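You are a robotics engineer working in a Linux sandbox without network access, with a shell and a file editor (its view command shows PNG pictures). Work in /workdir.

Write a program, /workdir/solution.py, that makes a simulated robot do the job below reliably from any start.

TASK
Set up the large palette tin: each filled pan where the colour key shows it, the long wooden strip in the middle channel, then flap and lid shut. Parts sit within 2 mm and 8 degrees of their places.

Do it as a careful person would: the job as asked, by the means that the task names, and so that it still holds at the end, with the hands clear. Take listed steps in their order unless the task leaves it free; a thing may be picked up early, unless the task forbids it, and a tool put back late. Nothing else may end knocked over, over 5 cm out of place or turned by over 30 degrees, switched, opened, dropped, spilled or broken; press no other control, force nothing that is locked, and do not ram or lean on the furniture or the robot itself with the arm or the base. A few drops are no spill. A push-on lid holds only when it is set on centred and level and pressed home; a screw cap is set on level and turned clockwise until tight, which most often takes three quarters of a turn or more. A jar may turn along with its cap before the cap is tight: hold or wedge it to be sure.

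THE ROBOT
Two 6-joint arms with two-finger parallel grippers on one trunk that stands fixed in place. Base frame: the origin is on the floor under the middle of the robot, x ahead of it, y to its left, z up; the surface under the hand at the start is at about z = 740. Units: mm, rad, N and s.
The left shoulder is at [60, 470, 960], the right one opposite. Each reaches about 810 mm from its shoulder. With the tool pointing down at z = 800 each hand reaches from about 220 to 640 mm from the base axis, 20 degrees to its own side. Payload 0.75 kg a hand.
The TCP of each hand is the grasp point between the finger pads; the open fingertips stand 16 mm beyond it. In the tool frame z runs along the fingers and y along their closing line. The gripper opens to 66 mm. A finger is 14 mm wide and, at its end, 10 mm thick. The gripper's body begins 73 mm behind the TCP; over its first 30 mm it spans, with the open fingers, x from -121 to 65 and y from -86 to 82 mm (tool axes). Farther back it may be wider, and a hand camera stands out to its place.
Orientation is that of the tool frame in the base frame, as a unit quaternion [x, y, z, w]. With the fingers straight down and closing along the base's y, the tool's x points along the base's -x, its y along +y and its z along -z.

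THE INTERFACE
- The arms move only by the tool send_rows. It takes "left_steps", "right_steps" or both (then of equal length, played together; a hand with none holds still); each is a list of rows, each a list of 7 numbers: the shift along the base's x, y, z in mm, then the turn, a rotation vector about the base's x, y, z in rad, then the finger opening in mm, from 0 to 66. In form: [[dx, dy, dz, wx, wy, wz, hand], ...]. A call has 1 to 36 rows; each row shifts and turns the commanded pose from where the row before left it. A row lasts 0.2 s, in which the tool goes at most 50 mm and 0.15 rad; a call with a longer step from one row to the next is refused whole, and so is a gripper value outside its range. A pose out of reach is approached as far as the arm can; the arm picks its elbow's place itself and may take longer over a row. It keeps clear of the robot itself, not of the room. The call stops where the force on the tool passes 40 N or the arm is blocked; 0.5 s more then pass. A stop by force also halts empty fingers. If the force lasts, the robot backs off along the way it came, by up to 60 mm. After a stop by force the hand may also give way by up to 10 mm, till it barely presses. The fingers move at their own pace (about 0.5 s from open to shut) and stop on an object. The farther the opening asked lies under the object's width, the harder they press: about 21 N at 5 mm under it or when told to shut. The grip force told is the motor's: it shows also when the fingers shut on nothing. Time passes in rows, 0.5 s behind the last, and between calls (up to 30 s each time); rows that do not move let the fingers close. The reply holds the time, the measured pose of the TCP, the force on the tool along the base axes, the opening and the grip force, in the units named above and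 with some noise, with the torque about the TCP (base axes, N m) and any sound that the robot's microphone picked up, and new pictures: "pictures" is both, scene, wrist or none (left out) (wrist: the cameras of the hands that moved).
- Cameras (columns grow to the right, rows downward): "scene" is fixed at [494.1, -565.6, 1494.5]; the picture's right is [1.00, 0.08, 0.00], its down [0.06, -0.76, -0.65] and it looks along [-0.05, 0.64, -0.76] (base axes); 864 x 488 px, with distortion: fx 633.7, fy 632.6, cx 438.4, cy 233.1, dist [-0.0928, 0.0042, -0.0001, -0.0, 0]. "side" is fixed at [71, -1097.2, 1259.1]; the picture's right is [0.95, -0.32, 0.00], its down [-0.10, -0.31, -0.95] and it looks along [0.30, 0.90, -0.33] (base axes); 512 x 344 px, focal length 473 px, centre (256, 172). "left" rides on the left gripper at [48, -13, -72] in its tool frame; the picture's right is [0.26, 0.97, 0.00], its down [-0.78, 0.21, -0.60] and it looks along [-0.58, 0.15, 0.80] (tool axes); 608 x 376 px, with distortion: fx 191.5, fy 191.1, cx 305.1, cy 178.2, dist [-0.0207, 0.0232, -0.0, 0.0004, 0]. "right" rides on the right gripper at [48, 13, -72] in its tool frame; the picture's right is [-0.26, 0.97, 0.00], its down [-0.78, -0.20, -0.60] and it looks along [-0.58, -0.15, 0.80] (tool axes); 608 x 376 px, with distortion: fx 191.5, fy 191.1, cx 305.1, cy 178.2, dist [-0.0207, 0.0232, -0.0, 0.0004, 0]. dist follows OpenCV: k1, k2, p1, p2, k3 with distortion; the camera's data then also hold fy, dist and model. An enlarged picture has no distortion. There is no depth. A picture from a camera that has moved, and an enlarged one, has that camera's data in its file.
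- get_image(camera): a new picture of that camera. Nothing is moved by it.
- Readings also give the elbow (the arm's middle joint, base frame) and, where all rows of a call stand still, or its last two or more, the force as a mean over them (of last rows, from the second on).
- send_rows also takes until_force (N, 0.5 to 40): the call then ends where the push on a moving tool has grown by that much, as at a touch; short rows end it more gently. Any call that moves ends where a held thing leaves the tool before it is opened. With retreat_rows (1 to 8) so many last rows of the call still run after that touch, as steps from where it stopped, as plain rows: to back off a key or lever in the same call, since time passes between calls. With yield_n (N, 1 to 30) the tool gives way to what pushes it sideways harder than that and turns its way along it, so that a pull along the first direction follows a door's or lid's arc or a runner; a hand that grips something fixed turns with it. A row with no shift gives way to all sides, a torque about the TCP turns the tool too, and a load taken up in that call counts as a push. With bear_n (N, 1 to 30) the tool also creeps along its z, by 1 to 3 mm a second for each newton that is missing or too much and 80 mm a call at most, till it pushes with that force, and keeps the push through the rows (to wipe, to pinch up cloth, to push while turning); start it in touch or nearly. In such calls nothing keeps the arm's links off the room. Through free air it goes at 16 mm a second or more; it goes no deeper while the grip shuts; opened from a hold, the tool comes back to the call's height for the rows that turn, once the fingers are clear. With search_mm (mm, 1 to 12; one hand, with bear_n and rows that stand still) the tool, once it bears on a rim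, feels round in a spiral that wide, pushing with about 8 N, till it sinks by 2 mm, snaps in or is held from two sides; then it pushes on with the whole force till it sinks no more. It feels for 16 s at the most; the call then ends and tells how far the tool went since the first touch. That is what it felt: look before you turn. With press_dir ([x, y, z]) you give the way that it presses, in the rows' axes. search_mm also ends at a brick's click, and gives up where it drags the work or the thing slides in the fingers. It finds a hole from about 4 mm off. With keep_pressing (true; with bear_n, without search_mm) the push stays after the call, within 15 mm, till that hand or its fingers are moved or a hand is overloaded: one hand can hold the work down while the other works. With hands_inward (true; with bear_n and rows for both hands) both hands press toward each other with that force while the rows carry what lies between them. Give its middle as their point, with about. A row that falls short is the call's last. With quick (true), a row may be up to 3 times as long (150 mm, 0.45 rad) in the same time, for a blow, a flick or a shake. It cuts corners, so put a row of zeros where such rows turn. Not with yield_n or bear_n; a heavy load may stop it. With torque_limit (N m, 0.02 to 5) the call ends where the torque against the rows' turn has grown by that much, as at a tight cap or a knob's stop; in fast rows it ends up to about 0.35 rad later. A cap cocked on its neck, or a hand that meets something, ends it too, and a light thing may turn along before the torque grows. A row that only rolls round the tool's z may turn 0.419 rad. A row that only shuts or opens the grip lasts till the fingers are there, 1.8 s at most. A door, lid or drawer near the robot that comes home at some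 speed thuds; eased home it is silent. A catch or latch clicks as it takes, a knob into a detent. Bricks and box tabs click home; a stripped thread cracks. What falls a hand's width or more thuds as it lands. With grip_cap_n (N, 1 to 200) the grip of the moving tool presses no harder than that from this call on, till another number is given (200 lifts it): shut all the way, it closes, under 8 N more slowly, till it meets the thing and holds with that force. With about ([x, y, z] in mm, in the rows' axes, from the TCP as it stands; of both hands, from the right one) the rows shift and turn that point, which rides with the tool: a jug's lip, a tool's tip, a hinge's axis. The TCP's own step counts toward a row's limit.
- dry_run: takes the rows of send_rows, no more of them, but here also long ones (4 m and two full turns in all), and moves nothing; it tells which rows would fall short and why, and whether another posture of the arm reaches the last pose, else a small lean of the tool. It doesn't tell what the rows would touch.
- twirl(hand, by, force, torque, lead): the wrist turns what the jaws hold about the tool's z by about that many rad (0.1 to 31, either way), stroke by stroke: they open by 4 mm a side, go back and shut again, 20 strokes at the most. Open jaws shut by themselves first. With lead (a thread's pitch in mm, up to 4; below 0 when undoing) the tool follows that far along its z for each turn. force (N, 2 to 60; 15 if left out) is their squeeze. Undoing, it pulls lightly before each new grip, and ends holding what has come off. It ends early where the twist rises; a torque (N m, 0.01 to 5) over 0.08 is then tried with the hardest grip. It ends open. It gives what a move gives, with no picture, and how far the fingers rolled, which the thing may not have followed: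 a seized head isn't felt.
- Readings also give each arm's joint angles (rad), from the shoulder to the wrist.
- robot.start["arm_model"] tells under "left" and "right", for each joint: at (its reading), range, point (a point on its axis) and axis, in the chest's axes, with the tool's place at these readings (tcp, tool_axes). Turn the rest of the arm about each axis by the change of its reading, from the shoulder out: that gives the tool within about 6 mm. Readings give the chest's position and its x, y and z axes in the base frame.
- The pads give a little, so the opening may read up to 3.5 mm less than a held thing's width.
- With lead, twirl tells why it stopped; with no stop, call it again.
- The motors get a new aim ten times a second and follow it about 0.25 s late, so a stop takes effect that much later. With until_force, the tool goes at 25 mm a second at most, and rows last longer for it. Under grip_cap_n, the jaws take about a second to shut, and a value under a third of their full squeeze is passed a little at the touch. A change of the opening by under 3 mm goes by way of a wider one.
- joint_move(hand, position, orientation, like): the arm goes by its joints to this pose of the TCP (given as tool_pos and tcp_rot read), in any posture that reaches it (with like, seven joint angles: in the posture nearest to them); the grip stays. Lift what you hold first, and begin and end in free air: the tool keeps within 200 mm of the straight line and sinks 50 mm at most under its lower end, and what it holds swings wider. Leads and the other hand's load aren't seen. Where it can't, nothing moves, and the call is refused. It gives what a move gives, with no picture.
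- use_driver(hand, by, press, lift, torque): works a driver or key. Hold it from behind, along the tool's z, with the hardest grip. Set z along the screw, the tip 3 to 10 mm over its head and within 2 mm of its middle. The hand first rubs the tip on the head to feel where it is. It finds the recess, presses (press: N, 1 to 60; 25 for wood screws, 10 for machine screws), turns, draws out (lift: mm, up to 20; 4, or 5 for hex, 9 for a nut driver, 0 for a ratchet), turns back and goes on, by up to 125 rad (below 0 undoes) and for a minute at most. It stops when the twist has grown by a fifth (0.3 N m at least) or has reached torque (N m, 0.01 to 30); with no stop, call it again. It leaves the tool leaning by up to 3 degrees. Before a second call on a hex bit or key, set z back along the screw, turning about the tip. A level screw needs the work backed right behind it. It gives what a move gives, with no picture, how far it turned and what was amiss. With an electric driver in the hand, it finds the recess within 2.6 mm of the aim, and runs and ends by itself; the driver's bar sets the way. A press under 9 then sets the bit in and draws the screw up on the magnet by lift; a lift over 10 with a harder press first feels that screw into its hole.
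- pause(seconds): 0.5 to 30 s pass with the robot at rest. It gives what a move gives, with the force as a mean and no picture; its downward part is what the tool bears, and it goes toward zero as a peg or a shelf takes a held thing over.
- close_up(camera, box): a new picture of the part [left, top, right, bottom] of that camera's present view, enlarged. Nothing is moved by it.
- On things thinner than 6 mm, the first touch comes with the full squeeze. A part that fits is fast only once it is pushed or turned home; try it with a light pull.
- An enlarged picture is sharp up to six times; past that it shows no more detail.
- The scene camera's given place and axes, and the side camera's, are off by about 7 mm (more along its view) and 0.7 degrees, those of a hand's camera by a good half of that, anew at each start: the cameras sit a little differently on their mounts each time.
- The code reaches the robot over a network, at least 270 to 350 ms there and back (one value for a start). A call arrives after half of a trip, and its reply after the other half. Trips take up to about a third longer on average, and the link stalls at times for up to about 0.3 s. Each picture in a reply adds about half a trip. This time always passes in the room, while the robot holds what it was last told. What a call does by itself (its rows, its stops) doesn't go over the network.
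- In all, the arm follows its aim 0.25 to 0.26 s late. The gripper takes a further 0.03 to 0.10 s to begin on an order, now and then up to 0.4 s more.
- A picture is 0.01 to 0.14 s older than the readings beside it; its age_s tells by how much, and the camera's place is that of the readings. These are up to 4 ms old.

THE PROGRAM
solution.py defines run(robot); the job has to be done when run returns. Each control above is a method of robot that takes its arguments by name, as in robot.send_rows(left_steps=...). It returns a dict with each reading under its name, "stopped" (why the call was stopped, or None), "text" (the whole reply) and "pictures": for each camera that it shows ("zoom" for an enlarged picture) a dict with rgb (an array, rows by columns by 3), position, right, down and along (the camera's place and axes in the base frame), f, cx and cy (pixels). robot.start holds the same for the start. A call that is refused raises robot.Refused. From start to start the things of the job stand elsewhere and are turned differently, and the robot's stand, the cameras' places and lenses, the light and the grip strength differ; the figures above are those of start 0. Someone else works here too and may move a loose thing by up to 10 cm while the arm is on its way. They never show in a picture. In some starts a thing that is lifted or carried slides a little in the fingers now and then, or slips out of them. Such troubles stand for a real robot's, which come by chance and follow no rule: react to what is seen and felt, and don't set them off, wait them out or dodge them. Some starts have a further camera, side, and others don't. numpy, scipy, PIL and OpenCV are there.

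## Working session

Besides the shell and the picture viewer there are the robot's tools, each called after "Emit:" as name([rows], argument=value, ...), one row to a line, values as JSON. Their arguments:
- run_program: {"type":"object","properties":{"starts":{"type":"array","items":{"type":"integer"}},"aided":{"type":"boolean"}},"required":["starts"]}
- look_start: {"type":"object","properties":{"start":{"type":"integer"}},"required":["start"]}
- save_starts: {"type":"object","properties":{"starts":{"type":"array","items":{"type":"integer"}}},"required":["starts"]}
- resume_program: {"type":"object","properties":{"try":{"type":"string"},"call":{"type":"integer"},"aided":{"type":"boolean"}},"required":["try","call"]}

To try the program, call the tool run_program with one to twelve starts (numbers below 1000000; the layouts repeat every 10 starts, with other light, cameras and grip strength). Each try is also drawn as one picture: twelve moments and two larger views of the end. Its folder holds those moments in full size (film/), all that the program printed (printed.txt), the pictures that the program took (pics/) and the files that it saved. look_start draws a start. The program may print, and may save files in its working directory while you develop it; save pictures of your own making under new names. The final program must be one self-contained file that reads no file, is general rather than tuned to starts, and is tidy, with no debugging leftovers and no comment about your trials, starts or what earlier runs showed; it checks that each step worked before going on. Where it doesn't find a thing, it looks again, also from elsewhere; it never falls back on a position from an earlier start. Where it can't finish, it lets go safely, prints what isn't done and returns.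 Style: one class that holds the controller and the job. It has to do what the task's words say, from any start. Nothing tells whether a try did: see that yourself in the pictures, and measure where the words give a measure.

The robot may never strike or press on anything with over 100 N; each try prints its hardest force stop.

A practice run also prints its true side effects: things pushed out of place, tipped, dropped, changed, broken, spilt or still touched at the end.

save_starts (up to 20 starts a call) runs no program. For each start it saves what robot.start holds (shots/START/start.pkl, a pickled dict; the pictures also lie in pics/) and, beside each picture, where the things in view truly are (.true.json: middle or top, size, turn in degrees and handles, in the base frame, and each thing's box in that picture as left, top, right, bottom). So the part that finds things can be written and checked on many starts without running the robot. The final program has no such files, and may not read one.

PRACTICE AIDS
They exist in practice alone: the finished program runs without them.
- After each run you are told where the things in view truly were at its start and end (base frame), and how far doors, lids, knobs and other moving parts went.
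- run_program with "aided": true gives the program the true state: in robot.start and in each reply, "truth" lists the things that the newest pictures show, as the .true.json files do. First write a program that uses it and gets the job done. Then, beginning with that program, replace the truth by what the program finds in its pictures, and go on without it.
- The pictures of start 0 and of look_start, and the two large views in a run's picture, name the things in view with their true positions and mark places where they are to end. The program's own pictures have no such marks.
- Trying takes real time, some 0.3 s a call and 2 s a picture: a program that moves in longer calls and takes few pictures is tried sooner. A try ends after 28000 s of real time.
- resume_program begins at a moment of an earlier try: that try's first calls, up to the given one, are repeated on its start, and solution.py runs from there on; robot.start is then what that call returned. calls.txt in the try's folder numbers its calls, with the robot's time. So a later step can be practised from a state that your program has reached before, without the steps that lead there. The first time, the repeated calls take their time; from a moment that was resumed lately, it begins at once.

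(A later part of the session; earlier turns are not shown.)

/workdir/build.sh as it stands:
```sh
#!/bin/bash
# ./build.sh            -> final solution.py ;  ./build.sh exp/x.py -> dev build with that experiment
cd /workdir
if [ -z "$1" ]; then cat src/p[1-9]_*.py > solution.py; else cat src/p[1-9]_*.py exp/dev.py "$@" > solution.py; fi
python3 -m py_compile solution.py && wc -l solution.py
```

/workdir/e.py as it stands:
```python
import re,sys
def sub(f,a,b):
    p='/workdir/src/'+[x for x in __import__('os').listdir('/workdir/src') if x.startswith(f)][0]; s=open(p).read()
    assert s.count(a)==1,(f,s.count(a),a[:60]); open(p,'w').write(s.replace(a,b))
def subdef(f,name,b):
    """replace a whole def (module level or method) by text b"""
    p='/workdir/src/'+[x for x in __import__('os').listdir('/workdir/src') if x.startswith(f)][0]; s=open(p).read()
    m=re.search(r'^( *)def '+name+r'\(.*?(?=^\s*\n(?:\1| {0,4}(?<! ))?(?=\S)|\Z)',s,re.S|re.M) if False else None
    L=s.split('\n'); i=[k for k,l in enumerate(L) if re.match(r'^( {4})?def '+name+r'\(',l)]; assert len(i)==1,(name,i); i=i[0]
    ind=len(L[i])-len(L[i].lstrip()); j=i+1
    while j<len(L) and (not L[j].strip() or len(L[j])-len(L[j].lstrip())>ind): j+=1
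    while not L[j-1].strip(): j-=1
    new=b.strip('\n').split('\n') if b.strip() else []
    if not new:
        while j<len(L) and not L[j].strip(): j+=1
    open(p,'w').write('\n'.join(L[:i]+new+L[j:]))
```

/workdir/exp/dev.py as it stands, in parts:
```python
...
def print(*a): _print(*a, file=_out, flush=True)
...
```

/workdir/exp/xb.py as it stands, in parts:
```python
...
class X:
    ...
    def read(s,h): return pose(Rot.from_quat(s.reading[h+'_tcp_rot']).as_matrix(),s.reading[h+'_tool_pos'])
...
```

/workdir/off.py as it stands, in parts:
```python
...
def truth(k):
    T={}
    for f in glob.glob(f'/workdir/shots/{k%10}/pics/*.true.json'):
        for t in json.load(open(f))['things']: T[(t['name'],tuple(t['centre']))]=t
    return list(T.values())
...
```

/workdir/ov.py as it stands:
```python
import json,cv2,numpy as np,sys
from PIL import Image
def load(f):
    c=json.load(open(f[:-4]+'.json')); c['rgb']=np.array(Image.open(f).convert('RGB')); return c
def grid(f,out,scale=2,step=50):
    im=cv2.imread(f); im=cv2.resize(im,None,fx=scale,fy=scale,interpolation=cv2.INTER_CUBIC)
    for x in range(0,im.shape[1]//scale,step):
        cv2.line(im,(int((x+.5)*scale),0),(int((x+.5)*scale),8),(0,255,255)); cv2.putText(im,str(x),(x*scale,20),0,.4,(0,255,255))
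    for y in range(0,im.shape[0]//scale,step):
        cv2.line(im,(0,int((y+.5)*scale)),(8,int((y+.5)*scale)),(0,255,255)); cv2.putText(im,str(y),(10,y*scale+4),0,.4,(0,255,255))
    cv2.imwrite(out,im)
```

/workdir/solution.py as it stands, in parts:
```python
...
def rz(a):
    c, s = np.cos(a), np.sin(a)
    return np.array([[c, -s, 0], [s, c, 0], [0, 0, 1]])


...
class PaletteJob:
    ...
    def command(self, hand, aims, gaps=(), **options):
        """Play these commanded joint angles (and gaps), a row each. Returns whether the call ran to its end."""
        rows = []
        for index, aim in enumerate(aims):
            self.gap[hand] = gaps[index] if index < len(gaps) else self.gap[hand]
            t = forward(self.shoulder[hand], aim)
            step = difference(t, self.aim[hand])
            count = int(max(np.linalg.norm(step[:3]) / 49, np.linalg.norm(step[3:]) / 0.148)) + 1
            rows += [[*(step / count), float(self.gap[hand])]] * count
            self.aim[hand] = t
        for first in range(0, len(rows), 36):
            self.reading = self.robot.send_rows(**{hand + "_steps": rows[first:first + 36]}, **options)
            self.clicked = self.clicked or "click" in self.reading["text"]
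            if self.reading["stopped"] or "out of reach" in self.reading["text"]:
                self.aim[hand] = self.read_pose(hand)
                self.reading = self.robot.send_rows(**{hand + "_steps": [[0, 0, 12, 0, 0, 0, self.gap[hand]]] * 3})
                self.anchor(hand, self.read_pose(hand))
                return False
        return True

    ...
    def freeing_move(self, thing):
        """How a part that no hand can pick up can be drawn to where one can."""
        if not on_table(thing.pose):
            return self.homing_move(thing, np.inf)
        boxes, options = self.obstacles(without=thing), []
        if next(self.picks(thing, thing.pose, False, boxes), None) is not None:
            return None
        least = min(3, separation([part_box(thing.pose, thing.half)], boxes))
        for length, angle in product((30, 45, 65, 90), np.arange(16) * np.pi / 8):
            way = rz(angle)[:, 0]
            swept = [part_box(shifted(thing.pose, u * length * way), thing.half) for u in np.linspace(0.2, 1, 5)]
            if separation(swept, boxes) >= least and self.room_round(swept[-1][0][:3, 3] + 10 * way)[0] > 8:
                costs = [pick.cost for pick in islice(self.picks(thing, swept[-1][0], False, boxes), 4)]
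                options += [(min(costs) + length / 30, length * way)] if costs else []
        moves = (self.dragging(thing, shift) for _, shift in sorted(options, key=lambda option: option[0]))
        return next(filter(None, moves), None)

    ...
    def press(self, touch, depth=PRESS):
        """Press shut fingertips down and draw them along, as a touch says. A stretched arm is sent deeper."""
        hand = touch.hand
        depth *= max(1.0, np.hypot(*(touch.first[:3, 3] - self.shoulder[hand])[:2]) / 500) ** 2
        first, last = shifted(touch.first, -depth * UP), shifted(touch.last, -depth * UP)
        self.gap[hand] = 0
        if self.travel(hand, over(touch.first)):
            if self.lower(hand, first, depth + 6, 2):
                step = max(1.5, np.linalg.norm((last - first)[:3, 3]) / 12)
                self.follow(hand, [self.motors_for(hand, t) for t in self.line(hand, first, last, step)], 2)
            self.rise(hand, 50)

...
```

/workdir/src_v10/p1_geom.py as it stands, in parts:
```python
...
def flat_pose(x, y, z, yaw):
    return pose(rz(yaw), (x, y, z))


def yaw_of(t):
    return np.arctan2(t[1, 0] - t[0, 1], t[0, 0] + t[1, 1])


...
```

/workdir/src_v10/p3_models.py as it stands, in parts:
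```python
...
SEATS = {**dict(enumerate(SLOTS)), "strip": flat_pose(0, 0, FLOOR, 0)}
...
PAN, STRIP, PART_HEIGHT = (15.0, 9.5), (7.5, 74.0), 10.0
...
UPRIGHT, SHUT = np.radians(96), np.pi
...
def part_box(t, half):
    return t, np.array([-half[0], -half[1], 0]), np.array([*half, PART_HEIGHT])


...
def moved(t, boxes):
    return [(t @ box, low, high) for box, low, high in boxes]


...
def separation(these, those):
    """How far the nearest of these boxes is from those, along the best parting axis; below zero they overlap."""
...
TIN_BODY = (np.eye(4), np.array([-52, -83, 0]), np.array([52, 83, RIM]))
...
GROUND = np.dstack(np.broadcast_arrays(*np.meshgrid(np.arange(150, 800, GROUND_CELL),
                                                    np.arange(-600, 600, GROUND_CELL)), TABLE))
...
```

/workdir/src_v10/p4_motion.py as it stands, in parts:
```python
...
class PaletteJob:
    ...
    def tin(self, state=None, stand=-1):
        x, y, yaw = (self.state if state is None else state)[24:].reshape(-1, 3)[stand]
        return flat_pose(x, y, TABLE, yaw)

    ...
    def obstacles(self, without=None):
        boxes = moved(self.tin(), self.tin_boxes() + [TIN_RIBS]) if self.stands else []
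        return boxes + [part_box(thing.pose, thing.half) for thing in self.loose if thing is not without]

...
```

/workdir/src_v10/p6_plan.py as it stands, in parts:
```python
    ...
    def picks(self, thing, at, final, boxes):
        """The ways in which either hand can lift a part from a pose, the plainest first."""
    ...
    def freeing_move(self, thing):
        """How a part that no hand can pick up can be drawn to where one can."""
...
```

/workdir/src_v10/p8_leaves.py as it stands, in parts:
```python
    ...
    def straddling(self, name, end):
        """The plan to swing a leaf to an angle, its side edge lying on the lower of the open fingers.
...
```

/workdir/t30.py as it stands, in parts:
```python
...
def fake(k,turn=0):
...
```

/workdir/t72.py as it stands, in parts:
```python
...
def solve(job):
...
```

```bash
cd /workdir && cat mc_a.txt mc_b.txt | cut -c1-120 | awk '{printf "%s | ", $0} NR%3==0{print ""}'; cat > t84.py <<'E'
exec(open('t30.py').read().split('if __name__')[0])
# can a lone pan beyond the open lid be handled?  rows: pan x, columns: pan y
job=fake(0); g=np.random.default_rng(0)
for x in (605,615,625,635):
    row=[]
    for y in (0,15,30,50,80):
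        r=''
        for yaw in (0,45,90,135):
            job.state[24:]=x-178,y+g.uniform(-40,40),0; job.card_foot=x+30; job.attempts=Counter(); job.seated={}
            X,Y=GROUND[...,0],GROUND[...,1]-job.state[25]; job.bare=(X>215)&(X<job.card_foot)&(Y<220)&(Y>-215)
            t=SimpleNamespace(pose=flat_pose(x,y,740,np.radians(yaw)),half=PAN,place=3); job.loose=[t]
            b=job.obstacles(without=t)
            r+='p' if next(job.picks(t,t.pose,False,b),None) else 'd' if job.freeing_move(t) else '-'
        row.append(r)
    print(x,row,flush=True)
E
timeout 560 python3 t84.py
```

```text
1000 [432. -25. -94.] 36s 20 drags 1  ok | 1002 [426. -84.  89.] 24s 18 drags 0  ok | 1004 [ 410. -139.   -1.] 31s 18 drags 0  ok | 
1006 [424. -26.  -3.] 27s 18 drags 0  ok | 1008 [417.  25.   6.] 20s 17 drags 0  ok | 1010 [414. -41.   6.] 29s 17 drags 0  ok | 
1012 [423.  17.   4.] 26s 19 drags 0  ok | 1014 [428. -29.  96.] 40s 19 drags 1  ok | 1016 [420. -64.   1.] 25s 18 drags 1  ok | 
1018 [435. -61.  94.] 55s 21 drags 1  ok | 1020 [ 434. -102.    2.] 29s 20 drags 0  ok | 1022 [410.  50.   2.] 50s 21 drags 2  ok | 
1024 [ 424. -108.    5.] 29s 18 drags 0  ok | 1026 [417. -27.  -6.] 16s 18 drags 0  ok | 1028 [444. -77.  86.] 24s 18 drags 1  ok | 
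1030 [ 420. -164.  -89.] 41s 21 drags 2  ok | 1032 [ 447. -114.    3.] 28s 17 drags 0  ok | 1001 [ 436. -166.    4.] 24s 17 drags 0  ok | 
1003 [ 418. -108.    2.] 56s 23 drags 1  ok | 1005 [413.  53.   2.] 32s 18 drags 1  ok | 1007 [413.  26.  -4.] 37s 18 drags 1  ok | 
1009 [412. -92.  -3.] 47s 20 drags 1  ok | 1011 [422. -35.  -5.] 31s 19 drags 0  ok | 1013 [ 443. -151.   89.] 40s 18 drags 0  ok | 
1015 [425. -24.  -5.] 23s 17 drags 0  ok | 1017 [449.  27.   1.] 33s 21 drags 0  ok | 1019 [419. -75.   4.] 26s 17 drags 0  ok | 
1021 [ 426. -151.   -5.] 19s 17 drags 0  ok | 1023 [424.  47.   3.] 29s 19 drags 0  ok | 1025 [444. -19.  -3.] 16s 17 drags 0  ok | 
1027 [411. -35.  -6.] 19s 19 drags 1  ok | 1029 [445.  28.  86.] 87s 21 drags 0 NOFLAP ok | 1031 [439.  58.   2.] 34s 20 drags 0  ok | 
605 ['dddd', 'd-dd', 'd-dd', 'dddd', 'p-pd']
615 ['----', 'd-d-', 'd-dd', 'd-dd', 'pdpd']
625 ['----', 'd-d-', 'd-dd', 'dddd', 'p-dd']
635 ['----', '----', 'd-d-', 'd-dd', 'd-dd']
```

```bash
cd /workdir && python3 - <<'E'
import pickle,glob,numpy as np
exec(open('off.py').read())
for d in sorted(glob.glob('runs/040*')+glob.glob('runs/037*'),key=lambda d:d[-1]):
    R=pickle.load(open(d+'/log.pkl','rb')); k=int(d[-1])
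    T=truth(k); nuts=sorted(set(tuple(np.round(t['centre'][:2])) for t in T if 'nut' in t['name']))
    pans=[t['centre'][:2] for t in T if 'pan' in t['name']]
    print(d[-3:],'foot',round(R['foot']),'tin',R['state'][24:26].round(),'maxpan',max(p[0] for p in pans),'minpan',min(p[0] for p in pans),nuts[:1])
E
grep -n "^PAN\|^STRIP\|PAD_HALF_WIDTH =\|^FINGERTIP\|^GROUND" src/*.py; python3 -c "
import pickle;s=pickle.load(open('shots/0/start.pkl','rb'));print(s['arm_model']['left']['range'])"
cat > t85.py <<'E'
exec(open('t30.py').read().split('if __name__')[0])
job=fake(0); job.loose=[]; job.seated={k:SimpleNamespace(half=STRIP if k=='strip' else PAN,place=k) for k in SEATS}
for yaw in map(float,sys.argv[1:]):
  for x in (400,450,478):
    row=[]
    for y in (-180,-60,0,80):
        job.state[24:]=x,y,np.radians(yaw); job.card_foot=x+190; r=''
        for ang,f in (({'flap':0.,'lid':0.},lambda:job.straddling('flap',UPRIGHT)),({'flap':UPRIGHT,'lid':0.},lambda:job.straddling('flap',SHUT)),({'flap':UPRIGHT,'lid':0.},lambda:job.straddling('flap',0.)),({'flap':SHUT,'lid':0.},job.pinching),({'flap':SHUT,'lid':UPRIGHT},lambda:job.straddling('lid',SHUT))):
            job.angle=ang
            try: r+=f'{f().cost:4.1f} '
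            except RuntimeError: r+='---- '
        row.append(f'{y}: '+r)
    print(yaw,x,'| '.join(row),flush=True)
E
(OMP_NUM_THREADS=1 timeout 500 python3 t85.py 5 -90 > a.txt 2>&1 & OMP_NUM_THREADS=1 timeout 500 python3 t85.py -5 90 > b.txt 2>&1; wait); cat a.txt b.txt
```

```text
220 foot 622 tin [429. -49.] maxpan 580.0 minpan 250.0 []
200 foot 622 tin [429. -50.] maxpan 580.0 minpan 250.0 []
221 foot 614 tin [443. -45.] maxpan 552.0 minpan 245.0 []
201 foot 614 tin [444. -44.] maxpan 552.0 minpan 245.0 []
222 foot 614 tin [ 421. -168.] maxpan 591.0 minpan 247.0 []
232 foot 614 tin [ 420. -168.] maxpan 591.0 minpan 247.0 []
202 foot 614 tin [ 420. -167.] maxpan 591.0 minpan 247.0 []
223 foot 682 tin [ 448. -107.] maxpan 626.0 minpan 304.0 []
203 foot 682 tin [ 448. -107.] maxpan 626.0 minpan 304.0 []
234 foot 642 tin [426. -48.] maxpan 602.0 minpan 243.0 []
224 foot 638 tin [426. -49.] maxpan 602.0 minpan 243.0 []
204 foot 638 tin [426. -49.] maxpan 602.0 minpan 243.0 []
225 foot 626 tin [432.  -2.] maxpan 585.0 minpan 268.0 []
205 foot 622 tin [432.  -1.] maxpan 585.0 minpan 268.0 []
226 foot 622 tin [441.  57.] maxpan 566.0 minpan 277.0 []
206 foot 622 tin [441.  57.] maxpan 566.0 minpan 277.0 []
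227 foot 618 tin [421.  -9.] maxpan 573.0 minpan 261.0 []
207 foot 618 tin [421.  -9.] maxpan 573.0 minpan 261.0 []
228 foot 634 tin [429. -39.] maxpan 599.0 minpan 249.0 []
208 foot 634 tin [428. -40.] maxpan 599.0 minpan 249.0 []
218 foot 634 tin [429. -39.] maxpan 599.0 minpan 249.0 []
229 foot 626 tin [407. -55.] maxpan 596.0 minpan 253.0 [(np.float64(295.0), np.float64(-297.0))]
219 foot 626 tin [407. -55.] maxpan 596.0 minpan 253.0 [(np.float64(295.0), np.float64(-297.0))]
209 foot 630 tin [407. -55.] maxpan 596.0 minpan 253.0 [(np.float64(295.0), np.float64(-297.0))]
src/p3_models.py:9:PAN, STRIP, PART_HEIGHT = (15.0, 9.5), (7.5, 74.0), 10.0
src/p3_models.py:18:FINGERTIP, FINGER_POINT = np.array([0.3, 0.0, 15.4]), np.array([2.7, 0.0, 17.5])
src/p3_models.py:523:GROUND_CELL = 4.0
src/p3_models.py:524:GROUND = np.dstack(np.broadcast_arrays(*np.meshgrid(np.arange(150, 800, GROUND_CELL),
[[-3.05433, 3.05433], [-1.81514, 1.22173], [0.0, 0.0], [0.03491, 3.10669], [-3.05433, 3.05433], [-1.8326, 2.19911], [-3.05433, 3.05433]]
5.0 400 -180:  0.0  0.0  0.0  0.5  0.0 | -60:  0.0  0.0  0.2  0.3  0.0 | 0:  0.1  0.0  0.2  0.4  0.0 | 80:  0.1  0.0  0.2  0.2  0.0 
5.0 450 -180:  0.0  0.0  0.0  0.6  0.0 | -60:  0.0  0.0  0.1  0.8  0.0 | 0:  0.0  0.0  0.1  1.0  0.0 | 80:  0.1  0.0  0.1  0.5  0.0 
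5.0 478 -180:  0.0  0.0  0.0  0.6  0.0 | -60:  0.0  0.0  0.0  0.9  0.0 | 0:  0.0  0.0  0.0  1.3  0.0 | 80:  0.0  0.0  0.0  0.6  0.0 
-90.0 400 -180:  0.0  0.8  0.0  0.3  0.1 | -60:  0.0  0.4  0.0  2.7  0.0 | 0:  0.7  0.0  0.9  1.0  0.0 | 80:  1.7  0.0  1.1  0.3  0.4 
-90.0 450 -180:  0.0  0.1  0.0  0.7  0.1 | -60:  0.0  0.0  0.0  3.8  0.0 | 0:  0.0  0.0  0.0  1.3  0.0 | 80:  0.0  0.0  0.1  0.6  0.0 
-90.0 478 -180:  0.0  0.1  0.0  0.7  0.1 | -60:  0.0  0.0  0.0  4.4  0.0 | 0:  0.0  0.0  0.0  1.7  0.0 | 80:  0.0  0.0  0.2  0.7  0.0 
-5.0 400 -180:  0.0  0.0  0.1  0.4  0.0 | -60:  0.1  0.0  0.2  0.1  0.0 | 0:  0.1  0.0  0.2  0.4  0.0 | 80:  0.0  0.0  0.1  0.3  0.0 
-5.0 450 -180:  0.0  0.0  0.1  0.4  0.0 | -60:  0.1  0.0  0.1  0.5  0.0 | 0:  0.0  0.0  0.1  1.0  0.0 | 80:  0.0  0.0  0.1  0.6  0.0 
-5.0 478 -180:  0.0  0.0  0.1  0.3  0.0 | -60:  0.0  0.0  0.0  0.8  0.0 | 0:  0.0  0.0  0.0  1.3  0.0 | 80:  0.0  0.0  0.0  1.0  0.0 
90.0 400 -180:  1.8  0.1  1.1  0.4  0.8 | -60:  1.7  0.0  1.1  0.7  0.3 | 0:  0.7  0.0  0.9  1.0  0.0 | 80:  0.0  0.4  0.0  1.8  0.0 
90.0 450 -180:  0.1  0.1  0.3  0.3  0.1 | -60:  0.0  0.0  0.1  0.7  0.0 | 0:  0.0  0.0  0.0  1.3  0.0 | 80:  0.0  0.0  0.0  2.9  0.0 
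90.0 478 -180:  0.1  0.1  0.3  0.2  0.1 | -60:  0.0  0.0  0.1  0.9  0.0 | 0:  0.0  0.0  0.0  1.7  0.0 | 80:  0.0  0.0  0.0  3.6  0.0 
```

```bash
cd /workdir && cat > t86.py <<'E'
exec(open('t72.py').read().split("if __name__=='__main__':\n  for k in range")[0])
def lone(k,far):
    g=np.random.default_rng(k); job=fake(0)
    while True:
        px=g.uniform(*far); x,y=g.uniform(px-195,px-168),g.uniform(-130,70); job.state[24:]=x,y,np.radians(g.uniform(-6,6)); t=job.tin()
        p=flat_pose(px,y+g.uniform(-100,100),740,g.uniform(0,6.28))
        boxes=moved(t,[TIN_BODY,(np.eye(4),np.array([52,-83,0]),np.array([158,83,16]))])
        if separation([part_box(p,PAN)],boxes)>1.5: break
    job.card_foot=px+g.uniform(24,45); X,Y=GROUND[...,0],GROUND[...,1]-y; job.bare=(X>215)&(X<job.card_foot)&(Y<220)&(Y>-215)
    job.loose=[SimpleNamespace(pose=p,half=PAN,place=int(g.integers(14)))]
    return job
if __name__=='__main__':
  far=tuple(map(float,sys.argv[4:6]))
  for k in range(*map(int,sys.argv[1:4])):
    job=lone(k,far); p=job.loose[0].pose; t0=time.time(); out,r=solve(job)
    print(k,(job.state[24:]*(1,1,57.3)).round(),p[:2,3].round(),round(np.degrees(yaw_of(p))),f'{time.time()-t0:.0f}s',' '.join(out),r[:5],flush=True)
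E
(OMP_NUM_THREADS=1 timeout 560 python3 t86.py 0 60 1 580 612 > a.txt 2>&1 & OMP_NUM_THREADS=1 timeout 560 python3 t86.py 100 160 1 612 640 > b.txt 2>&1; wait); wc -l a.txt b.txt; grep -c STUCK a.txt b.txt; grep STUCK a.txt | cut -c1-150; grep STUCK b.txt | cut -c1-150; grep DRAG a.txt | head -12 | cut -c1-170
```

```text
  60 a.txt
  60 b.txt
 120 total
a.txt:1
b.txt:13
41 [ 436. -105.    4.] [611. -35.] 126 1s  STUCK
100 [456. -72.  -5.] [635.  23.] -145 4s  STUCK
101 [453.  27.   1.] [638. -14.] -28 2s  STUCK
105 [456.  -8.  -3.] [637.   4.] -96 1s  STUCK
106 [ 446. -105.   -0.] [640. -13.] 50 3s  STUCK
114 [441. -43.   2.] [632. -22.] -128 2s  STUCK
117 [446.  -9.  -2.] [637.  -7.] 109 1s  STUCK
122 [445. -54.  -3.] [635.  10.] -178 2s  STUCK
130 [432. -69.  -1.] [625. -18.] 164 1s  STUCK
135 [440.  50.   6.] [627.  -5.] 66 3s  STUCK
146 [450. -45.  -2.] [634.  36.] 57 2s  STUCK
148 [450.  18.   2.] [630.  -5.] -20 1s  STUCK
151 [440.  12.   2.] [626.   6.] 172 1s  STUCK
154 [451. -89.  -4.] [628.  -8.] 28 1s  STUCK
0 [ 413. -122.   -6.] [600. -59.] -32 2s DRAG r c1.6 [-64.  64.] r3.6/26/30 ok
1 [423. -20.  -6.] [606.  31.] -166 1s DRAG l c2.4 [ 0. 90.] l5.6/26/19 ok
3 [394.  30.   1.] [583. -51.] 156 1s DRAG r c1.4 [-32. -32.] r2.7/-20/30 ok
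7 [407.  29.  -0.] [580. -10.] 100 1s DRAG r c2.2 [  0. -90.] r2.8/-20/30 ok
10 [421.  36.  -4.] [611.  38.] 49 4s DRAG l c2.4 [11. 28.] l3.3/32/30->[326 -72] r0.2/-7/19 ok
11 [403. -10.  -6.] [584. -80.] -26 1s DRAG r c1.2 [-25. -60.] r3.0/26/30 ok
13 [405.  52.   6.] [600.   9.] -67 1s DRAG r c7.0 [  0. -65.] r5.7/26/30 ok
14 [421.  11.   4.] [607.  39.] -163 1s DRAG l c2.3 [ 0. 90.] l2.5/26/19 ok
15 [417. -39.   6.] [603.  18.] -56 2s DRAG l c2.9 [-34.  83.] l2.4/20/19 ok
21 [426.  12.  -5.] [605.  38.] -7 4s DRAG l c2.3 [17. 42.] l5.1/32/19->[246  24] r1.8/-7/19 ok
23 [397.  13.  -0.] [586.  -4.] 126 1s DRAG r c2.4 [  0. -90.] r3.0/26/30 ok
24 [407. -15.   0.] [591.  -2.] -155 4s DRAG r c2.6 [ 17. -42.] r3.7/32/19->[294 104] r0.7/20/19 ok
```

```bash
cd /workdir && cat ok.sh; for r in 03[0-9] 040; do grep -il "slip\|left the\|lost" runs/${r}_start*/dev.txt 2>/dev/null; done | wc -l; grep -i "slip\|left the" runs/03[0-7]_start*/dev.txt runs/040*/dev.txt | cut -c1-170 | head -40; ls -d runs/03[0-7]* runs/040* | wc -l; grep -n "def locate" -B1 -A62 src/p5_seeing.py | cut -d- -f2-
```

```text
#!/bin/bash
for d in runs/$1*; do echo "$d: $(grep -c 'heard: click' $d/dev.txt) click, slips $(grep -c 'left the tool' $d/dev.txt); $(grep -E 'Stopped|Not done|filled and shut|Error' $d/dev.txt | tr '\n' ' ') $(tail -1 $d/dev.txt)"; done
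./lg.sh $1 130 | grep -E "==|!!|PUT|find_tin|False False|failed [0-9]\.|reach_down|travel failed|settle|ALL_SIT False|unseen" | sed "s/send_rows stopped in//; s/; the commanded.*//" | cut -c1-110
9
runs/036_start131/dev.txt:  !! call 531 send_rows stopped in row 9 (left hand): the held thing left the tool; the commanded pose is now the measured one time: 1241.8 | le
runs/036_start132/dev.txt:  !! call 418 send_rows stopped in row 14 (right hand): the held thing left the tool; the commanded pose is now the measured one time: 922.3 | l
runs/036_start148/dev.txt:  !! call 606 send_rows stopped in row 17 (left hand): the held thing left the tool; the commanded pose is now the measured one time: 1558.9 | l
runs/036_start148/dev.txt:  !! call 620 send_rows stopped in row 13 (left hand): the held thing left the tool; the commanded pose is now the measured one time: 1593.1 | l
runs/037_start200/dev.txt:  !! call 694 send_rows stopped in row 20 (right hand): the held thing left the tool; the commanded pose is now the measured one time: 1662.5 | 
runs/037_start208/dev.txt:  !! call 634 send_rows stopped in row 11 (left hand): the held thing left the tool; the commanded pose is now the measured one time: 1618.2 | l
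runs/037_start208/dev.txt:  !! call 650 send_rows stopped in row 14 (left hand): the held thing left the tool; the commanded pose is now the measured one time: 1655.0 | l
runs/037_start208/dev.txt:  !! call 664 send_rows stopped in row 12 (left hand): the held thing left the tool; the commanded pose is now the measured one time: 1689.2 | l
runs/037_start208/dev.txt:  !! call 678 send_rows stopped in row 21 (left hand): the held thing left the tool; the commanded pose is now the measured one time: 1724.8 | l
runs/040_start224/dev.txt:  !! call 612 send_rows stopped in row 21 (right hand): the held thing left the tool; the commanded pose is now the measured one time: 1479.5 | 
runs/040_start227/dev.txt:  !! call 449 send_rows stopped in row 7 (right hand): the held thing left the tool; the commanded pose is now the measured one time: 1036.6 | l
53

339:    def locate(self, hand, thing, point):
        """Find a part near a point, however it lies, and note it as seated or loose. Returns whether it showed."""
        def like_it(fit):
            return (fit.count >= 60 and resembles(views[0], fit, thing)
                    and colour_at(views[0], shifted(fit.pose, 10 * UP), 7, 7) is not None
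                    and separation([part_box(shifted(fit.pose, 3 * UP), thing.half)], boxes) > -4)

        point = np.array([*point[:2], TABLE + 14])
        views, boxes = self.two_views(hand, point, 45 + 0.6 * thing.half[1]), self.obstacles(without=thing)
        if not views:
            return False
        fits = [self.fit_seated(views, thing)]
        fits[0].score *= 1.15
        if fits[0].share < 0.85 or not like_it(fits[0]):
            fits += [fit_part(views, thing, guess, (3, 3, 3, 0.2, 0.2, 0.15), (3, 2, 1, 0.5), boxes)
                     for guess in self.guesses(views[0], thing, point)]
        fit = next(filter(like_it, sorted(fits, key=lambda fit: -fit.score)), None)
        if not self.in_tin(pose(position=point), -20) and (fit is None or fit.share < 0.75):
            t = fit_tumbled(views, thing, point, boxes)
            if t is not None and (fit is None or t[2, 2] > -0.5):
                thing.pose = t
                self.loose.append(thing)
                return True
        if fit is None:
            return False
        thing.pose, flat = fit.pose, flat_pose(*fit.pose[:2, 3], TABLE, yaw_of(fit.pose))
        alone = separation([room_over(flat, thing.half, 0)], boxes) > 2
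        if not self.in_tin(flat) and (alone or (fit.pose[2, 3] < TABLE + 6 and fit.pose[2, 2] > 0.98)):
            thing.pose = flat
        if self.sits(thing):
            thing.seat = inverse(self.tin()) @ thing.pose
            self.seated[thing.place] = thing
        else:
            self.loose.append(thing)
        return True

    def off_seat(self, thing):
        """A part's pose relative to its seat."""
        return max(both_ways(inverse(self.seat(thing.place)) @ thing.pose), key=lambda t: t[0, 0])

    def sits(self, thing):
        t = self.off_seat(thing)
        return np.abs(t[:2, 3]).max() < 2 and apply(t, RIMS[thing.half])[:, 2].max() < PART_HEIGHT + 2.2
```

```bash
cd /workdir && for f in "036_start131 531" "036_start132 418" "040_start227 449"; do set -- $f; echo "== $1"; grep -B4 -A6 "call $2 " runs/$1/dev.txt | cut -c1-190; done; ls -d runs/0[2-4]*/dev.txt | wc -l; grep -c "left the tool" runs/02*/dev.txt | grep -v ":0"
```

```text
== 036_start131
[1211s #519]   release [ 0.2 -0.5 12.2] [-0.6  0.9 -0.2]
[1225s #525]   locate 1 True SEATED [(0.95, 312)]
[1225s #525] MOVE strip [492.   66.3 740. ] left w 15.0 lean -20 x 35 gap 27.0 c 1.9 seat
[1233s #527]   refit [ 0.5  0.2 -0.1] [(0.74, 118)]
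  !! call 531 send_rows stopped in row 9 (left hand): the held thing left the tool; the commanded pose is now the measured one time: 1241.8 | left_tool_pos: [446.3, 79.8, 779.0] | left_tcp_r
[1244s #533]   pick failed 7.7
[1244s #533]   PUT ASIDE False
[1258s #539]   locate strip True [490.6  68.  740. ] [(0.92, 404)]
[1258s #539] MOVE strip [490.6  68.  740. ] left w 15.0 lean -14 x 37 gap 27.0 c 2.0 seat
[1268s #541]   refit [ 0.6  0.4 -0.1] [(0.74, 117)]
[1334s #570]   release [-0.7  1.3 11. ] [0.  0.2 0. ]
== 036_start132
[883s #402]   release [-0.9 -0.8 11.1] [ 0.3 -0.1  0.4]
[894s #408]   locate 6 True SEATED [(1.0, 172)]
[894s #408] MOVE strip [489.6 -46.8 740. ] right w 15.0 lean -7 x 29 gap 27.0 c 1.3 seat
[903s #410]   refit [ 1.3  1.4 -0. ] [(0.74, 114)]
  !! call 418 send_rows stopped in row 14 (right hand): the held thing left the tool; the commanded pose is now the measured one time: 922.3 | left_tool_pos: [313.6, 353.5, 997.5] | left_tcp
[925s #420]   travel failed [ 419.4 -138.2  787.7]
[925s #420]   PUT ASIDE False
[937s #426]   locate strip False False [(0.31, 89)]
[937s #426]   find_tin right
[952s #432]   locate strip False False [(0.25, 72)]
[952s #432]   find_tin right
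== 040_start227
[980s #428]   release [0.2 0.2 9.4] [-0.9 -0.4 -0. ]
[994s #434]   locate 9 True SEATED [(1.0, 328)]
[994s #434] MOVE 13 [ 326.4 -136.   740. ] right w 19.0 lean 0 x 0 gap 31.0 c 1.7 seat
[1025s #445]   hold [ 0.1  0.1 -2.5] [ 0.6 -0.6 -0.4]
  !! call 449 send_rows stopped in row 7 (right hand): the held thing left the tool; the commanded pose is now the measured one time: 1036.6 | left_tool_pos: [302.0, 354.7, 990.5] | left_tcp
[1039s #451]   settle failed
[1039s #451]   PUT ASIDE False
[1050s #457]   locate 13 True [-0.7  3.3  2.5] [19.3  0.3 -0.3] [(1.0, 328)]
[1050s #457] DRAG 13 [448.9 -73.9 744.8] ('right', 0, 0) c 0.0 [  1.6 -10.4   0. ]
[1050s #457]   press ('right', 0, 0) 4.0
[1067s #462]   tip [ 25.8 -72.4  14.3] [4.3, 5.3, -0.5]
85
runs/021_start0/dev.txt:1
runs/024_start14/dev.txt:1
runs/026_start36/dev.txt:1
runs/026_start38/dev.txt:1
runs/027_start47/dev.txt:1
```

```bash
cd /workdir && grep -n "TUMBLES\b" src/*.py | cut -c1-170; grep -n "^def fit_tumbled" -B42 -A40 src/p3_models.py | cut -d- -f2- | cut -c1-150
```

```text
src/p3_models.py:203:TUMBLES = {PAN: [lying(PAN, rot((a * np.pi / 2, 0, 0))) for a in (2, 1, -1)]
src/p3_models.py:479:    for (_, t), tumble in product(paint_places(top, WHITE) if half == PAN else strip_places(top), TUMBLES[half]):
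src/p3_models.py:492:    t = max(fit.pose, fit.pose @ TUMBLES[half][0], key=likelihood)
src/p6_plan.py:157:        tumble = max(TUMBLES[thing.half], key=lambda t: t[2, :3] @ thing.pose[2, :3])
    return fit_pose(views, edges_from, guess, spread, reaches, "pale" if thing.half == PAN else "warm")


def fit_held_pan(view, tool, pan):
    """Fit a pan between the fingers, where it may have slid or tipped."""
    pivot, along = pose(position=FINGERTIP), np.abs(pan.hold[0, :3]).round()
    spread = np.r_[(1, 1, 2) + 2 * along, 0.08 + 0.12 * along[1], 0.08 + 0.12 * along[0], 0.04]
    guesses = [tool @ pivot @ pose(ry(pitch), (x, 0, 0)) @ inverse(pivot) @ pan.hold
               for pitch, x in product((0, 0.2, -0.2), (0, 3, -3))]
    return best_fit((fit_part([view], pan, guess, spread, (2.5, 1.5, 0.8, 0.6), white=HELD_WHITE_PAN)
                     for guess in guesses), guesses[0])


def fit_held_strip(view, tool, strip):
    """Fit the strip between the fingers. It is taken to have sunk or tipped only if that fits far better."""
    def best(pitches, slides, spread):
        guesses = [tool @ strip.hold @ pivot @ pose(rot((pitch, 0, 0)), (0, y, 0))
                   for pitch, y in product(pitches, slides)]
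        return best_fit((fit_pose([view], lambda eye: silhouette(edges, eye), guess, spread, (2.5, 1.5, 0.8, 0.6),
                                  "warm") for guess in guesses), guesses[0])

    pivot = pose(position=(0, apply(inverse(strip.hold), FINGERTIP)[1], PART_HEIGHT - 3))
    edges = placed(inverse(pivot), BOX_EDGES[STRIP])
    level = best([0], (0, 3, -3, 6, -6), (1, 2, 0.1, 0.002, 0.005, 0.02))
    tipped = best((0, 0.06, -0.06, 0.14, -0.14), (0, 3, -3), (1, 3, 2, 0.1, 0.005, 0.02))
    fit = tipped if tipped.score > 1.15 * level.score else level
    fit.pose = fit.pose @ inverse(pivot)
    return fit


def paint_shown(views, t, wanted):
    """How clearly these views show a tint (above zero) or bare plastic (below) where a pan at a pose has its paint.

    Lightness counts for little, since a pan's sides lie in shade.
    """
    def apart(a, b):
        return np.linalg.norm((a - b) * (0.2, 1, 1))

    tints = [pan_tint(view, t) for view in views]
    return sum(apart(colour, WHITE) - apart(colour, wanted) for colour in tints if colour is not None)


463:def fit_tumbled(views, thing, point, boxes):
    """The pose of a part that lies on a side or on its face on the table round a point, or None.

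    Where the views don't tell on which side its paint is, that is taken to face as it last did.
    """
    def likelihood(t):
        return paint_shown(views, t, thing.tint) + 8 * t[:2, 2] @ thing.pose[:2, 2] if half == PAN else t[2, 2]

    def share(fit):
        return np.mean([fit_part([view], thing, fit.pose, (2, 2, 1, 0.02, 0.02, 0.05), (2, 1, 0.7), boxes).share
                        for view in views])

    half, beside = thing.half, SimpleNamespace(**{**vars(views[0]), "free": views[0].free.copy()})
    for box in boxes:
        cover(beside, corners(box), 0)
    eye, top, fits = beside.camera[:3, 3], top_view(beside, point[2], point, 60 + half[1], 1.0), []
    for (_, t), tumble in product(paint_places(top, WHITE) if half == PAN else strip_places(top), TUMBLES[half]):
        height = 1.5 * apply(tumble, (0, 0, PART_HEIGHT / 2))[2]
        x, y, _ = eye + (t[:3, 3] - eye) * (TABLE + height - eye[2]) / (top.z - eye[2])
        for turn in (0, 0.3, -0.3) if half == PAN else (0,):
            fit = fit_part(views, thing, flat_pose(x, y, TABLE, yaw_of(t) + turn) @ tumble,
                           (5, 5, 2, 0.01, 0.01, 0.3), (5, 3, 2, 1.5), boxes)
            level = fit.pose @ inverse(tumble)
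            fit.pose = flat_pose(*level[:2, 3], TABLE, yaw_of(level)) @ tumble
            if fit.share > 0.35 and fit.count > 50 and separation([part_box(fit.pose, half)], boxes) > -3:
                fits.append(fit)
    fit = max(fits, key=share, default=None)
    if fit is None or share(fit) < 0.65:
        return None
    t = max(fit.pose, fit.pose @ TUMBLES[half][0], key=likelihood)
    return t if tumbled(t) else None


def share_met(view, t, edges):
    """The share of these edges that a view shows, with their object at a pose."""
    return fit_pose([view], lambda eye: showing(edges, eye), t, (0.5, 0.5, 0.5, 0.002, 0.002, 0.002), (1, 0.6)).share


def standing_angle(view, tin, name):
    """The angle at which the outline of a standing leaf meets the most edges in a view."""
    leaf = LEAVES[name]
```

```bash
cd /workdir && cp solution.py solution_v10_final.py && python3 - <<'E'
exec(open('/workdir/e.py').read())
sub('p6','''        for length, angle in product((30, 45, 65, 90), np.arange(16) * np.pi / 8):
            way = rz(angle)[:, 0]
''','''        for length, angle in product((30, 45, 65, 90, 135), np.arange(16) * np.pi / 8):
            way = rz(yaw_of(self.tin()) + angle)[:, 0]
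''')
sub('p6','''for u in np.linspace(0.2, 1, 5)]
            if separation(swept''','''for u in np.linspace(1 / 6, 1, 6)]
            if separation(swept''')
E
cat > t87.py <<'E'
exec(open('t86.py').read().split("if __name__=='__main__':\n  far")[0])
for k,far in [(41,(580,612))]+[(k,(612,640)) for k in (100,101,105,106,114,117,122,130,135,146,148,151,154)]:
    job=lone(k,far); p=job.loose[0].pose; t0=time.time(); out,r=solve(job)
    print(k,(job.state[24:]*(1,1,57.3)).round(),p[:2,3].round(),round(np.degrees(yaw_of(p))),'dist',round(min(np.hypot(*(p[:3,3]-s)[:2]) for s in job.shoulder.values())),f'{time.time()-t0:.0f}s',' '.join(out),r[:5],flush=True)
E
OMP_NUM_THREADS=1 python3 t87.py; cat mkres.py; cat exp/r1.py; grep -h "DRAG" runs/0[3-4]*/dev.txt | awk '$0~/740\. \]/' | cut -c1-140 | head -20
```

```text
41 [ 436. -105.    4.] [611. -35.] 126 dist 702 1s DRAG r c2.4 [  6. -90.] r6.1/26/30 ok
100 [456. -72.  -5.] [635.  23.] -145 dist 729 3s  STUCK
101 [453.  27.   1.] [638. -14.] -28 dist 737 1s  STUCK
105 [456.  -8.  -3.] [637.   4.] -96 dist 742 1s  STUCK
106 [ 446. -105.   -0.] [640. -13.] 50 dist 738 3s  STUCK
114 [441. -43.   2.] [632. -22.] -128 dist 727 1s  STUCK
117 [446.  -9.  -2.] [637.  -7.] 109 dist 740 2s  STUCK
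122 [445. -54.  -3.] [635.  10.] -178 dist 736 2s  STUCK
130 [432. -69.  -1.] [625. -18.] 164 dist 723 2s DRAG r c6.6 [  -3. -135.] r3.6/26/19 ok
135 [440.  50.   6.] [627.  -5.] 66 dist 734 2s  STUCK
146 [450. -45.  -2.] [634.  36.] 57 dist 720 2s  STUCK
148 [450.  18.   2.] [630.  -5.] -20 dist 736 1s  STUCK
151 [440.  12.   2.] [626.   6.] 172 dist 731 1s  STUCK
154 [451. -89.  -4.] [628.  -8.] 28 dist 733 1s  STUCK
# python3 mkres.py RUN CALL exp/body.py  -> solution.py for resume_program
from off import *
import base64,subprocess
run,call,body=sys.argv[1],int(sys.argv[2]),sys.argv[3]
job,L=openrun(run); l=[l for l in L if l['n']>call][0]
st=l['state']; st=np.r_[st[:24],st[-3:]]
lens={h:json.load(open(glob.glob(f'runs/{run}/pics/*_{h}.json')[0])) if glob.glob(f'runs/{run}/pics/*_{h}.json') else None for h in HANDS}
print({h:v and list(v) for h,v in lens.items()})
D=dict(state=st.tolist(),mount={h:m.tolist() for h,m in job.R['mount'].items()},shoulder={h:m.tolist() for h,m in job.R['shoulder'].items()},key={k:v.tolist() for k,v in job.R['key'].items()},foot=float(job.R['foot']),angle={k:float(v) for k,v in L[L.index(l)-1]['angle'].items()} if 0 else {k:float(v) for k,v in l['angle'].items()},seated=l['seated'],lens=lens)
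open('/workdir/exp/_res.py','w').write('SAVED = '+repr(D)+'''

class Resumed(DEV):
    def __init__(s, robot):
        s.robot = Spy(robot); s.reading = s.robot.send_rows(left_steps=[[0, 0, 0, 0, 0, 0, 66]], right_steps=[[0, 0, 0, 0, 0, 0, 66]], pictures='wrist')
        s.shoulder = {h: np.array(v) for h, v in SAVED['shoulder'].items()}; s.nominal_mount = {h: np.array(v) for h, v in SAVED['mount'].items()}
        s.aim = {h: s.read_pose(h) for h in HANDS}; s.gap = {h: OPEN for h in HANDS}
        s.lag = {h: np.array([JOINT_SAG - JOINT_BAND, JOINT_SAG + JOINT_BAND]) for h in HANDS}
        s.lens = {h: s.reading['pictures'][h] for h in HANDS}
        s.state = np.array(SAVED['state']); s.state0 = s.state[:24].copy(); s.doubt = np.diag(np.r_[ARM_DOUBT / 30, ARM_DOUBT / 30, 1, 1, .01] ** 2)
        s.sightings = []; s.card_foot = SAVED['foot']; s.angle = dict(SAVED['angle']); s.key = {k: np.array(v) for k, v in SAVED['key'].items()}
        s.ground = np.full(GROUND.shape, np.nan); s.bare = np.zeros(GROUND.shape[:2], bool); s.loose = []
        s.seated = {k: SimpleNamespace(half=STRIP if k == 'strip' else PAN, place=k, seat=SEATS[k], tint=s.key.get(k, np.zeros(3)), pose=s.seat(k)) for k in SAVED['seated']}
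        s.held = {h: None for h in HANDS}; s.attempts = Counter(); s.clicked = False; s.SHOTS = False
        for h in HANDS: s.anchor(h, s.read_pose(h))
    def learn(self, sighting):
        self.sightings.append(sighting); del self.sightings[:-6]
        prior = np.r_[ARM_DOUBT / 30, ARM_DOUBT / 30, np.tile((1e4, 1e4, 1e2), self.stands)] ** -2
        zero = np.r_[self.state0, self.state[24:]]
        for _ in range(8):
            information, pull = np.diag(prior), -prior * (self.state - zero)
            for seen in self.sightings:
                miss, slope = self.weigh(seen); weight = np.linalg.inv(seen.noise); weight /= 1 + miss @ weight @ miss / 40
                information += slope.T @ weight @ slope; pull -= slope.T @ weight @ miss
            self.doubt = np.linalg.inv(information); self.state = self.state + self.doubt @ pull
            if pull @ self.doubt @ pull < 2: break
'''+open(body).read()+'''
DEV = EXP
''')
print(subprocess.run(['./build.sh','exp/y7.py','exp/_res.py'],capture_output=True,text=True))

class EXP(Resumed):
    def set_gap(s, hand, gap, **o):
        r = super().set_gap(hand, gap, **o)
        if o.get('grip_cap_n', 200) < 100: s.G.append((gap, r, s.reading[hand + '_finger_force']))
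        return r
    def experiment(s):
        for k in range(14):
            s.G = []; t0 = s.tin()
            hand = s.raise_leaf('lid'); s.see_leaf(hand, 'lid')
            s.say('RESULT', s.G, 'angle %.0f' % np.degrees(s.angle['lid']), 'tin moved', difference(s.tin(), t0)[[0, 1, 5]] * (1, 1, 57.3))
            if s.angle['lid'] > 2.5: return
            while s.angle['lid'] > 0:
                s.attempts.clear(); hand = s.lower_leaf('lid', 0.0); s.see_leaf(hand, 'lid'); s.attempts.clear()
                if s.angle['lid'] > 2.5: return
[120s #50] DRAG 6 [603.2  -5.9 740. ] ('right', 2, 0.68) c 3.5 [ 24.9 -60.1   0. ]
[156s #64] DRAG 6 [625.4 -59.  740. ] ('right', 1, 0.68) c 2.3 [-17.2 -41.6   0. ]
[113s #50] DRAG 6 [604.6  -7.1 740. ] ('right', 2, 0.68) c 3.6 [  0. -90.   0.]
[114s #50] DRAG 6 [605.9  -7.  740. ] ('right', 2, 0.68) c 2.7 [  0. -90.   0.]
[762s #361] DRAG 6 [580.1   4.7 740. ] ('right', 2, 0.68) c 2.5 [-46.  46.   0.]
[696s #297] DRAG 1 [ 592.  -144.4  740. ] ('right', 1, 0.4) c 0.6 [-21.2 -21.2   0. ]
[776s #331] DRAG 6 [604.   -5.6 740. ] ('right', 2, 0.68) c 2.6 [ 17.2 -41.6   0. ]
[868s #357] DRAG 1 [ 535.3 -154.5  740. ] ('right', 4, 0.12) c 0.1 [ 11.5 -27.7   0. ]
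[637s #283] DRAG 12 [581.4 -21.5 740. ] ('right', 2, 0.55) c 1.9 [  0. -90.   0.]
[660s #281] DRAG 1 [ 592.8 -146.5  740. ] ('right', 1, 0.4) c 0.6 [-11.5 -27.7   0. ]
[731s #313] DRAG 6 [605.7  -6.7 740. ] ('right', 2, 0.68) c 2.7 [  0. -90.   0.]
[760s #355] DRAG 6 [578.5   4.9 740. ] ('left', 15, 0.68) c 2.4 [-46.  46.   0.]
[773s #321] DRAG 12 [581.1 -21.7 740. ] ('right', 2, 0.55) c 1.9 [  0. -90.   0.]
[1337s #555] DRAG strip [491.9  67.1 740. ] ('left', 15, 0.25) c 0.2 [ 0. 30.  0.]
[828s #376] DRAG 6 [579.3   5.  740. ] ('left', 15, 0.68) c 2.5 [-46.  46.   0.]
[847s #354] DRAG 6 [605.9  -7.3 740. ] ('right', 2, 0.68) c 2.7 [  0. -90.   0.]
[710s #300] DRAG 12 [581.9 -21.2 740. ] ('right', 2, 0.55) c 2.0 [  0. -90.   0.]
[942s #383] DRAG 1 [ 535.1 -154.2  740. ] ('right', 4, 0.12) c 0.1 [ 11.5 -27.7   0. ]
[697s #302] DRAG 12 [581.3 -20.8 740. ] ('right', 2, 0.55) c 1.9 [  0. -65.   0.]
[817s #370] DRAG 6 [578.4   5.1 740. ] ('left', 15, 0.68) c 2.4 [-46.  46.   0.]
```

```bash
cd /workdir && python3 - <<'E'
exec(open('/workdir/e.py').read())
sub('p4','''            if self.reading["stopped"] or "out of reach" in self.reading["text"]:
''','''            if self.reading["stopped"] or "out of reach" in self.reading["text"]:
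                print(f"A move of the {hand} hand was cut short:", self.reading["stopped"] or "out of reach")
''')
E
./build.sh && python3 lint.py; rm -rf src_v11; cp -r src src_v11; diff solution_v10_final.py solution.py; grep -n -i "print(\|open(\|pickle\|truth\|trial\|debug" solution.py; (OMP_NUM_THREADS=1 timeout 400 python3 t30.py 0 1 2 3 4 > a.txt & OMP_NUM_THREADS=1 timeout 400 python3 t30.py 5 6 7 8 9 > b.txt; wait); cat a.txt b.txt | awk '{print $1,$2,$3, ($0~/STUCK/?"STUCK":"ok")}' | tr '\n' ';'; grep -o "DRAG [lr] c[0-9.]* \[[^]]*\]" a.txt b.txt
```

```text
2292 solution.py
unused in edge_places {'rating'}
field warm 158
field lit 158
1126a1127
>                 print(f"A move of the {hand} hand was cut short:", self.reading["stopped"] or "out of reach")
1733,1735c1734,1736
<         for length, angle in product((30, 45, 65, 90), np.arange(16) * np.pi / 8):
<             way = rz(angle)[:, 0]
<             swept = [part_box(shifted(thing.pose, u * length * way), thing.half) for u in np.linspace(0.2, 1, 5)]
---
>         for length, angle in product((30, 45, 65, 90, 135), np.arange(16) * np.pi / 8):
>             way = rz(yaw_of(self.tin()) + angle)[:, 0]
>             swept = [part_box(shifted(thing.pose, u * length * way), thing.half) for u in np.linspace(1 / 6, 1, 6)]
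1127:                print(f"A move of the {hand} hand was cut short:", self.reading["stopped"] or "out of reach")
2287:                print("Stopped:", trouble)
2288:        print("Not done: " + "; ".join(self.undone()) if self.undone() else "The tin is filled and shut.")
0 24s 17 ok;1 19s 16 ok;2 16s 17 ok;3 35s 19 ok;4 17s 19 ok;5 16s 16 ok;6 24s 18 ok;7 16s 16 ok;8 36s 17 ok;9 19s 15 ok;a.txt:DRAG l c2.8 [-60.  24.]
a.txt:DRAG r c0.6 [-21. -21.]
a.txt:DRAG r c2.5 [   0. -135.]
b.txt:DRAG r c2.2 [  -2. -135.]
```

```bash
cd /workdir && python3 - <<'E'
exec(open('/workdir/e.py').read())
sub('p7','step = max(1.5, np.linalg.norm((last - first)[:3, 3]) / 12)','step = np.clip(np.linalg.norm((last - first)[:3, 3]) / 12, 1.5, 7.5)')
E
./build.sh && python3 lint.py; rm -rf src_v11; cp -r src src_v11; cp solution.py solution_v11_final.py; python3 -c "import solution"
```

```text
2292 solution.py
unused in edge_places {'rating'}
field warm 158
field lit 158
```

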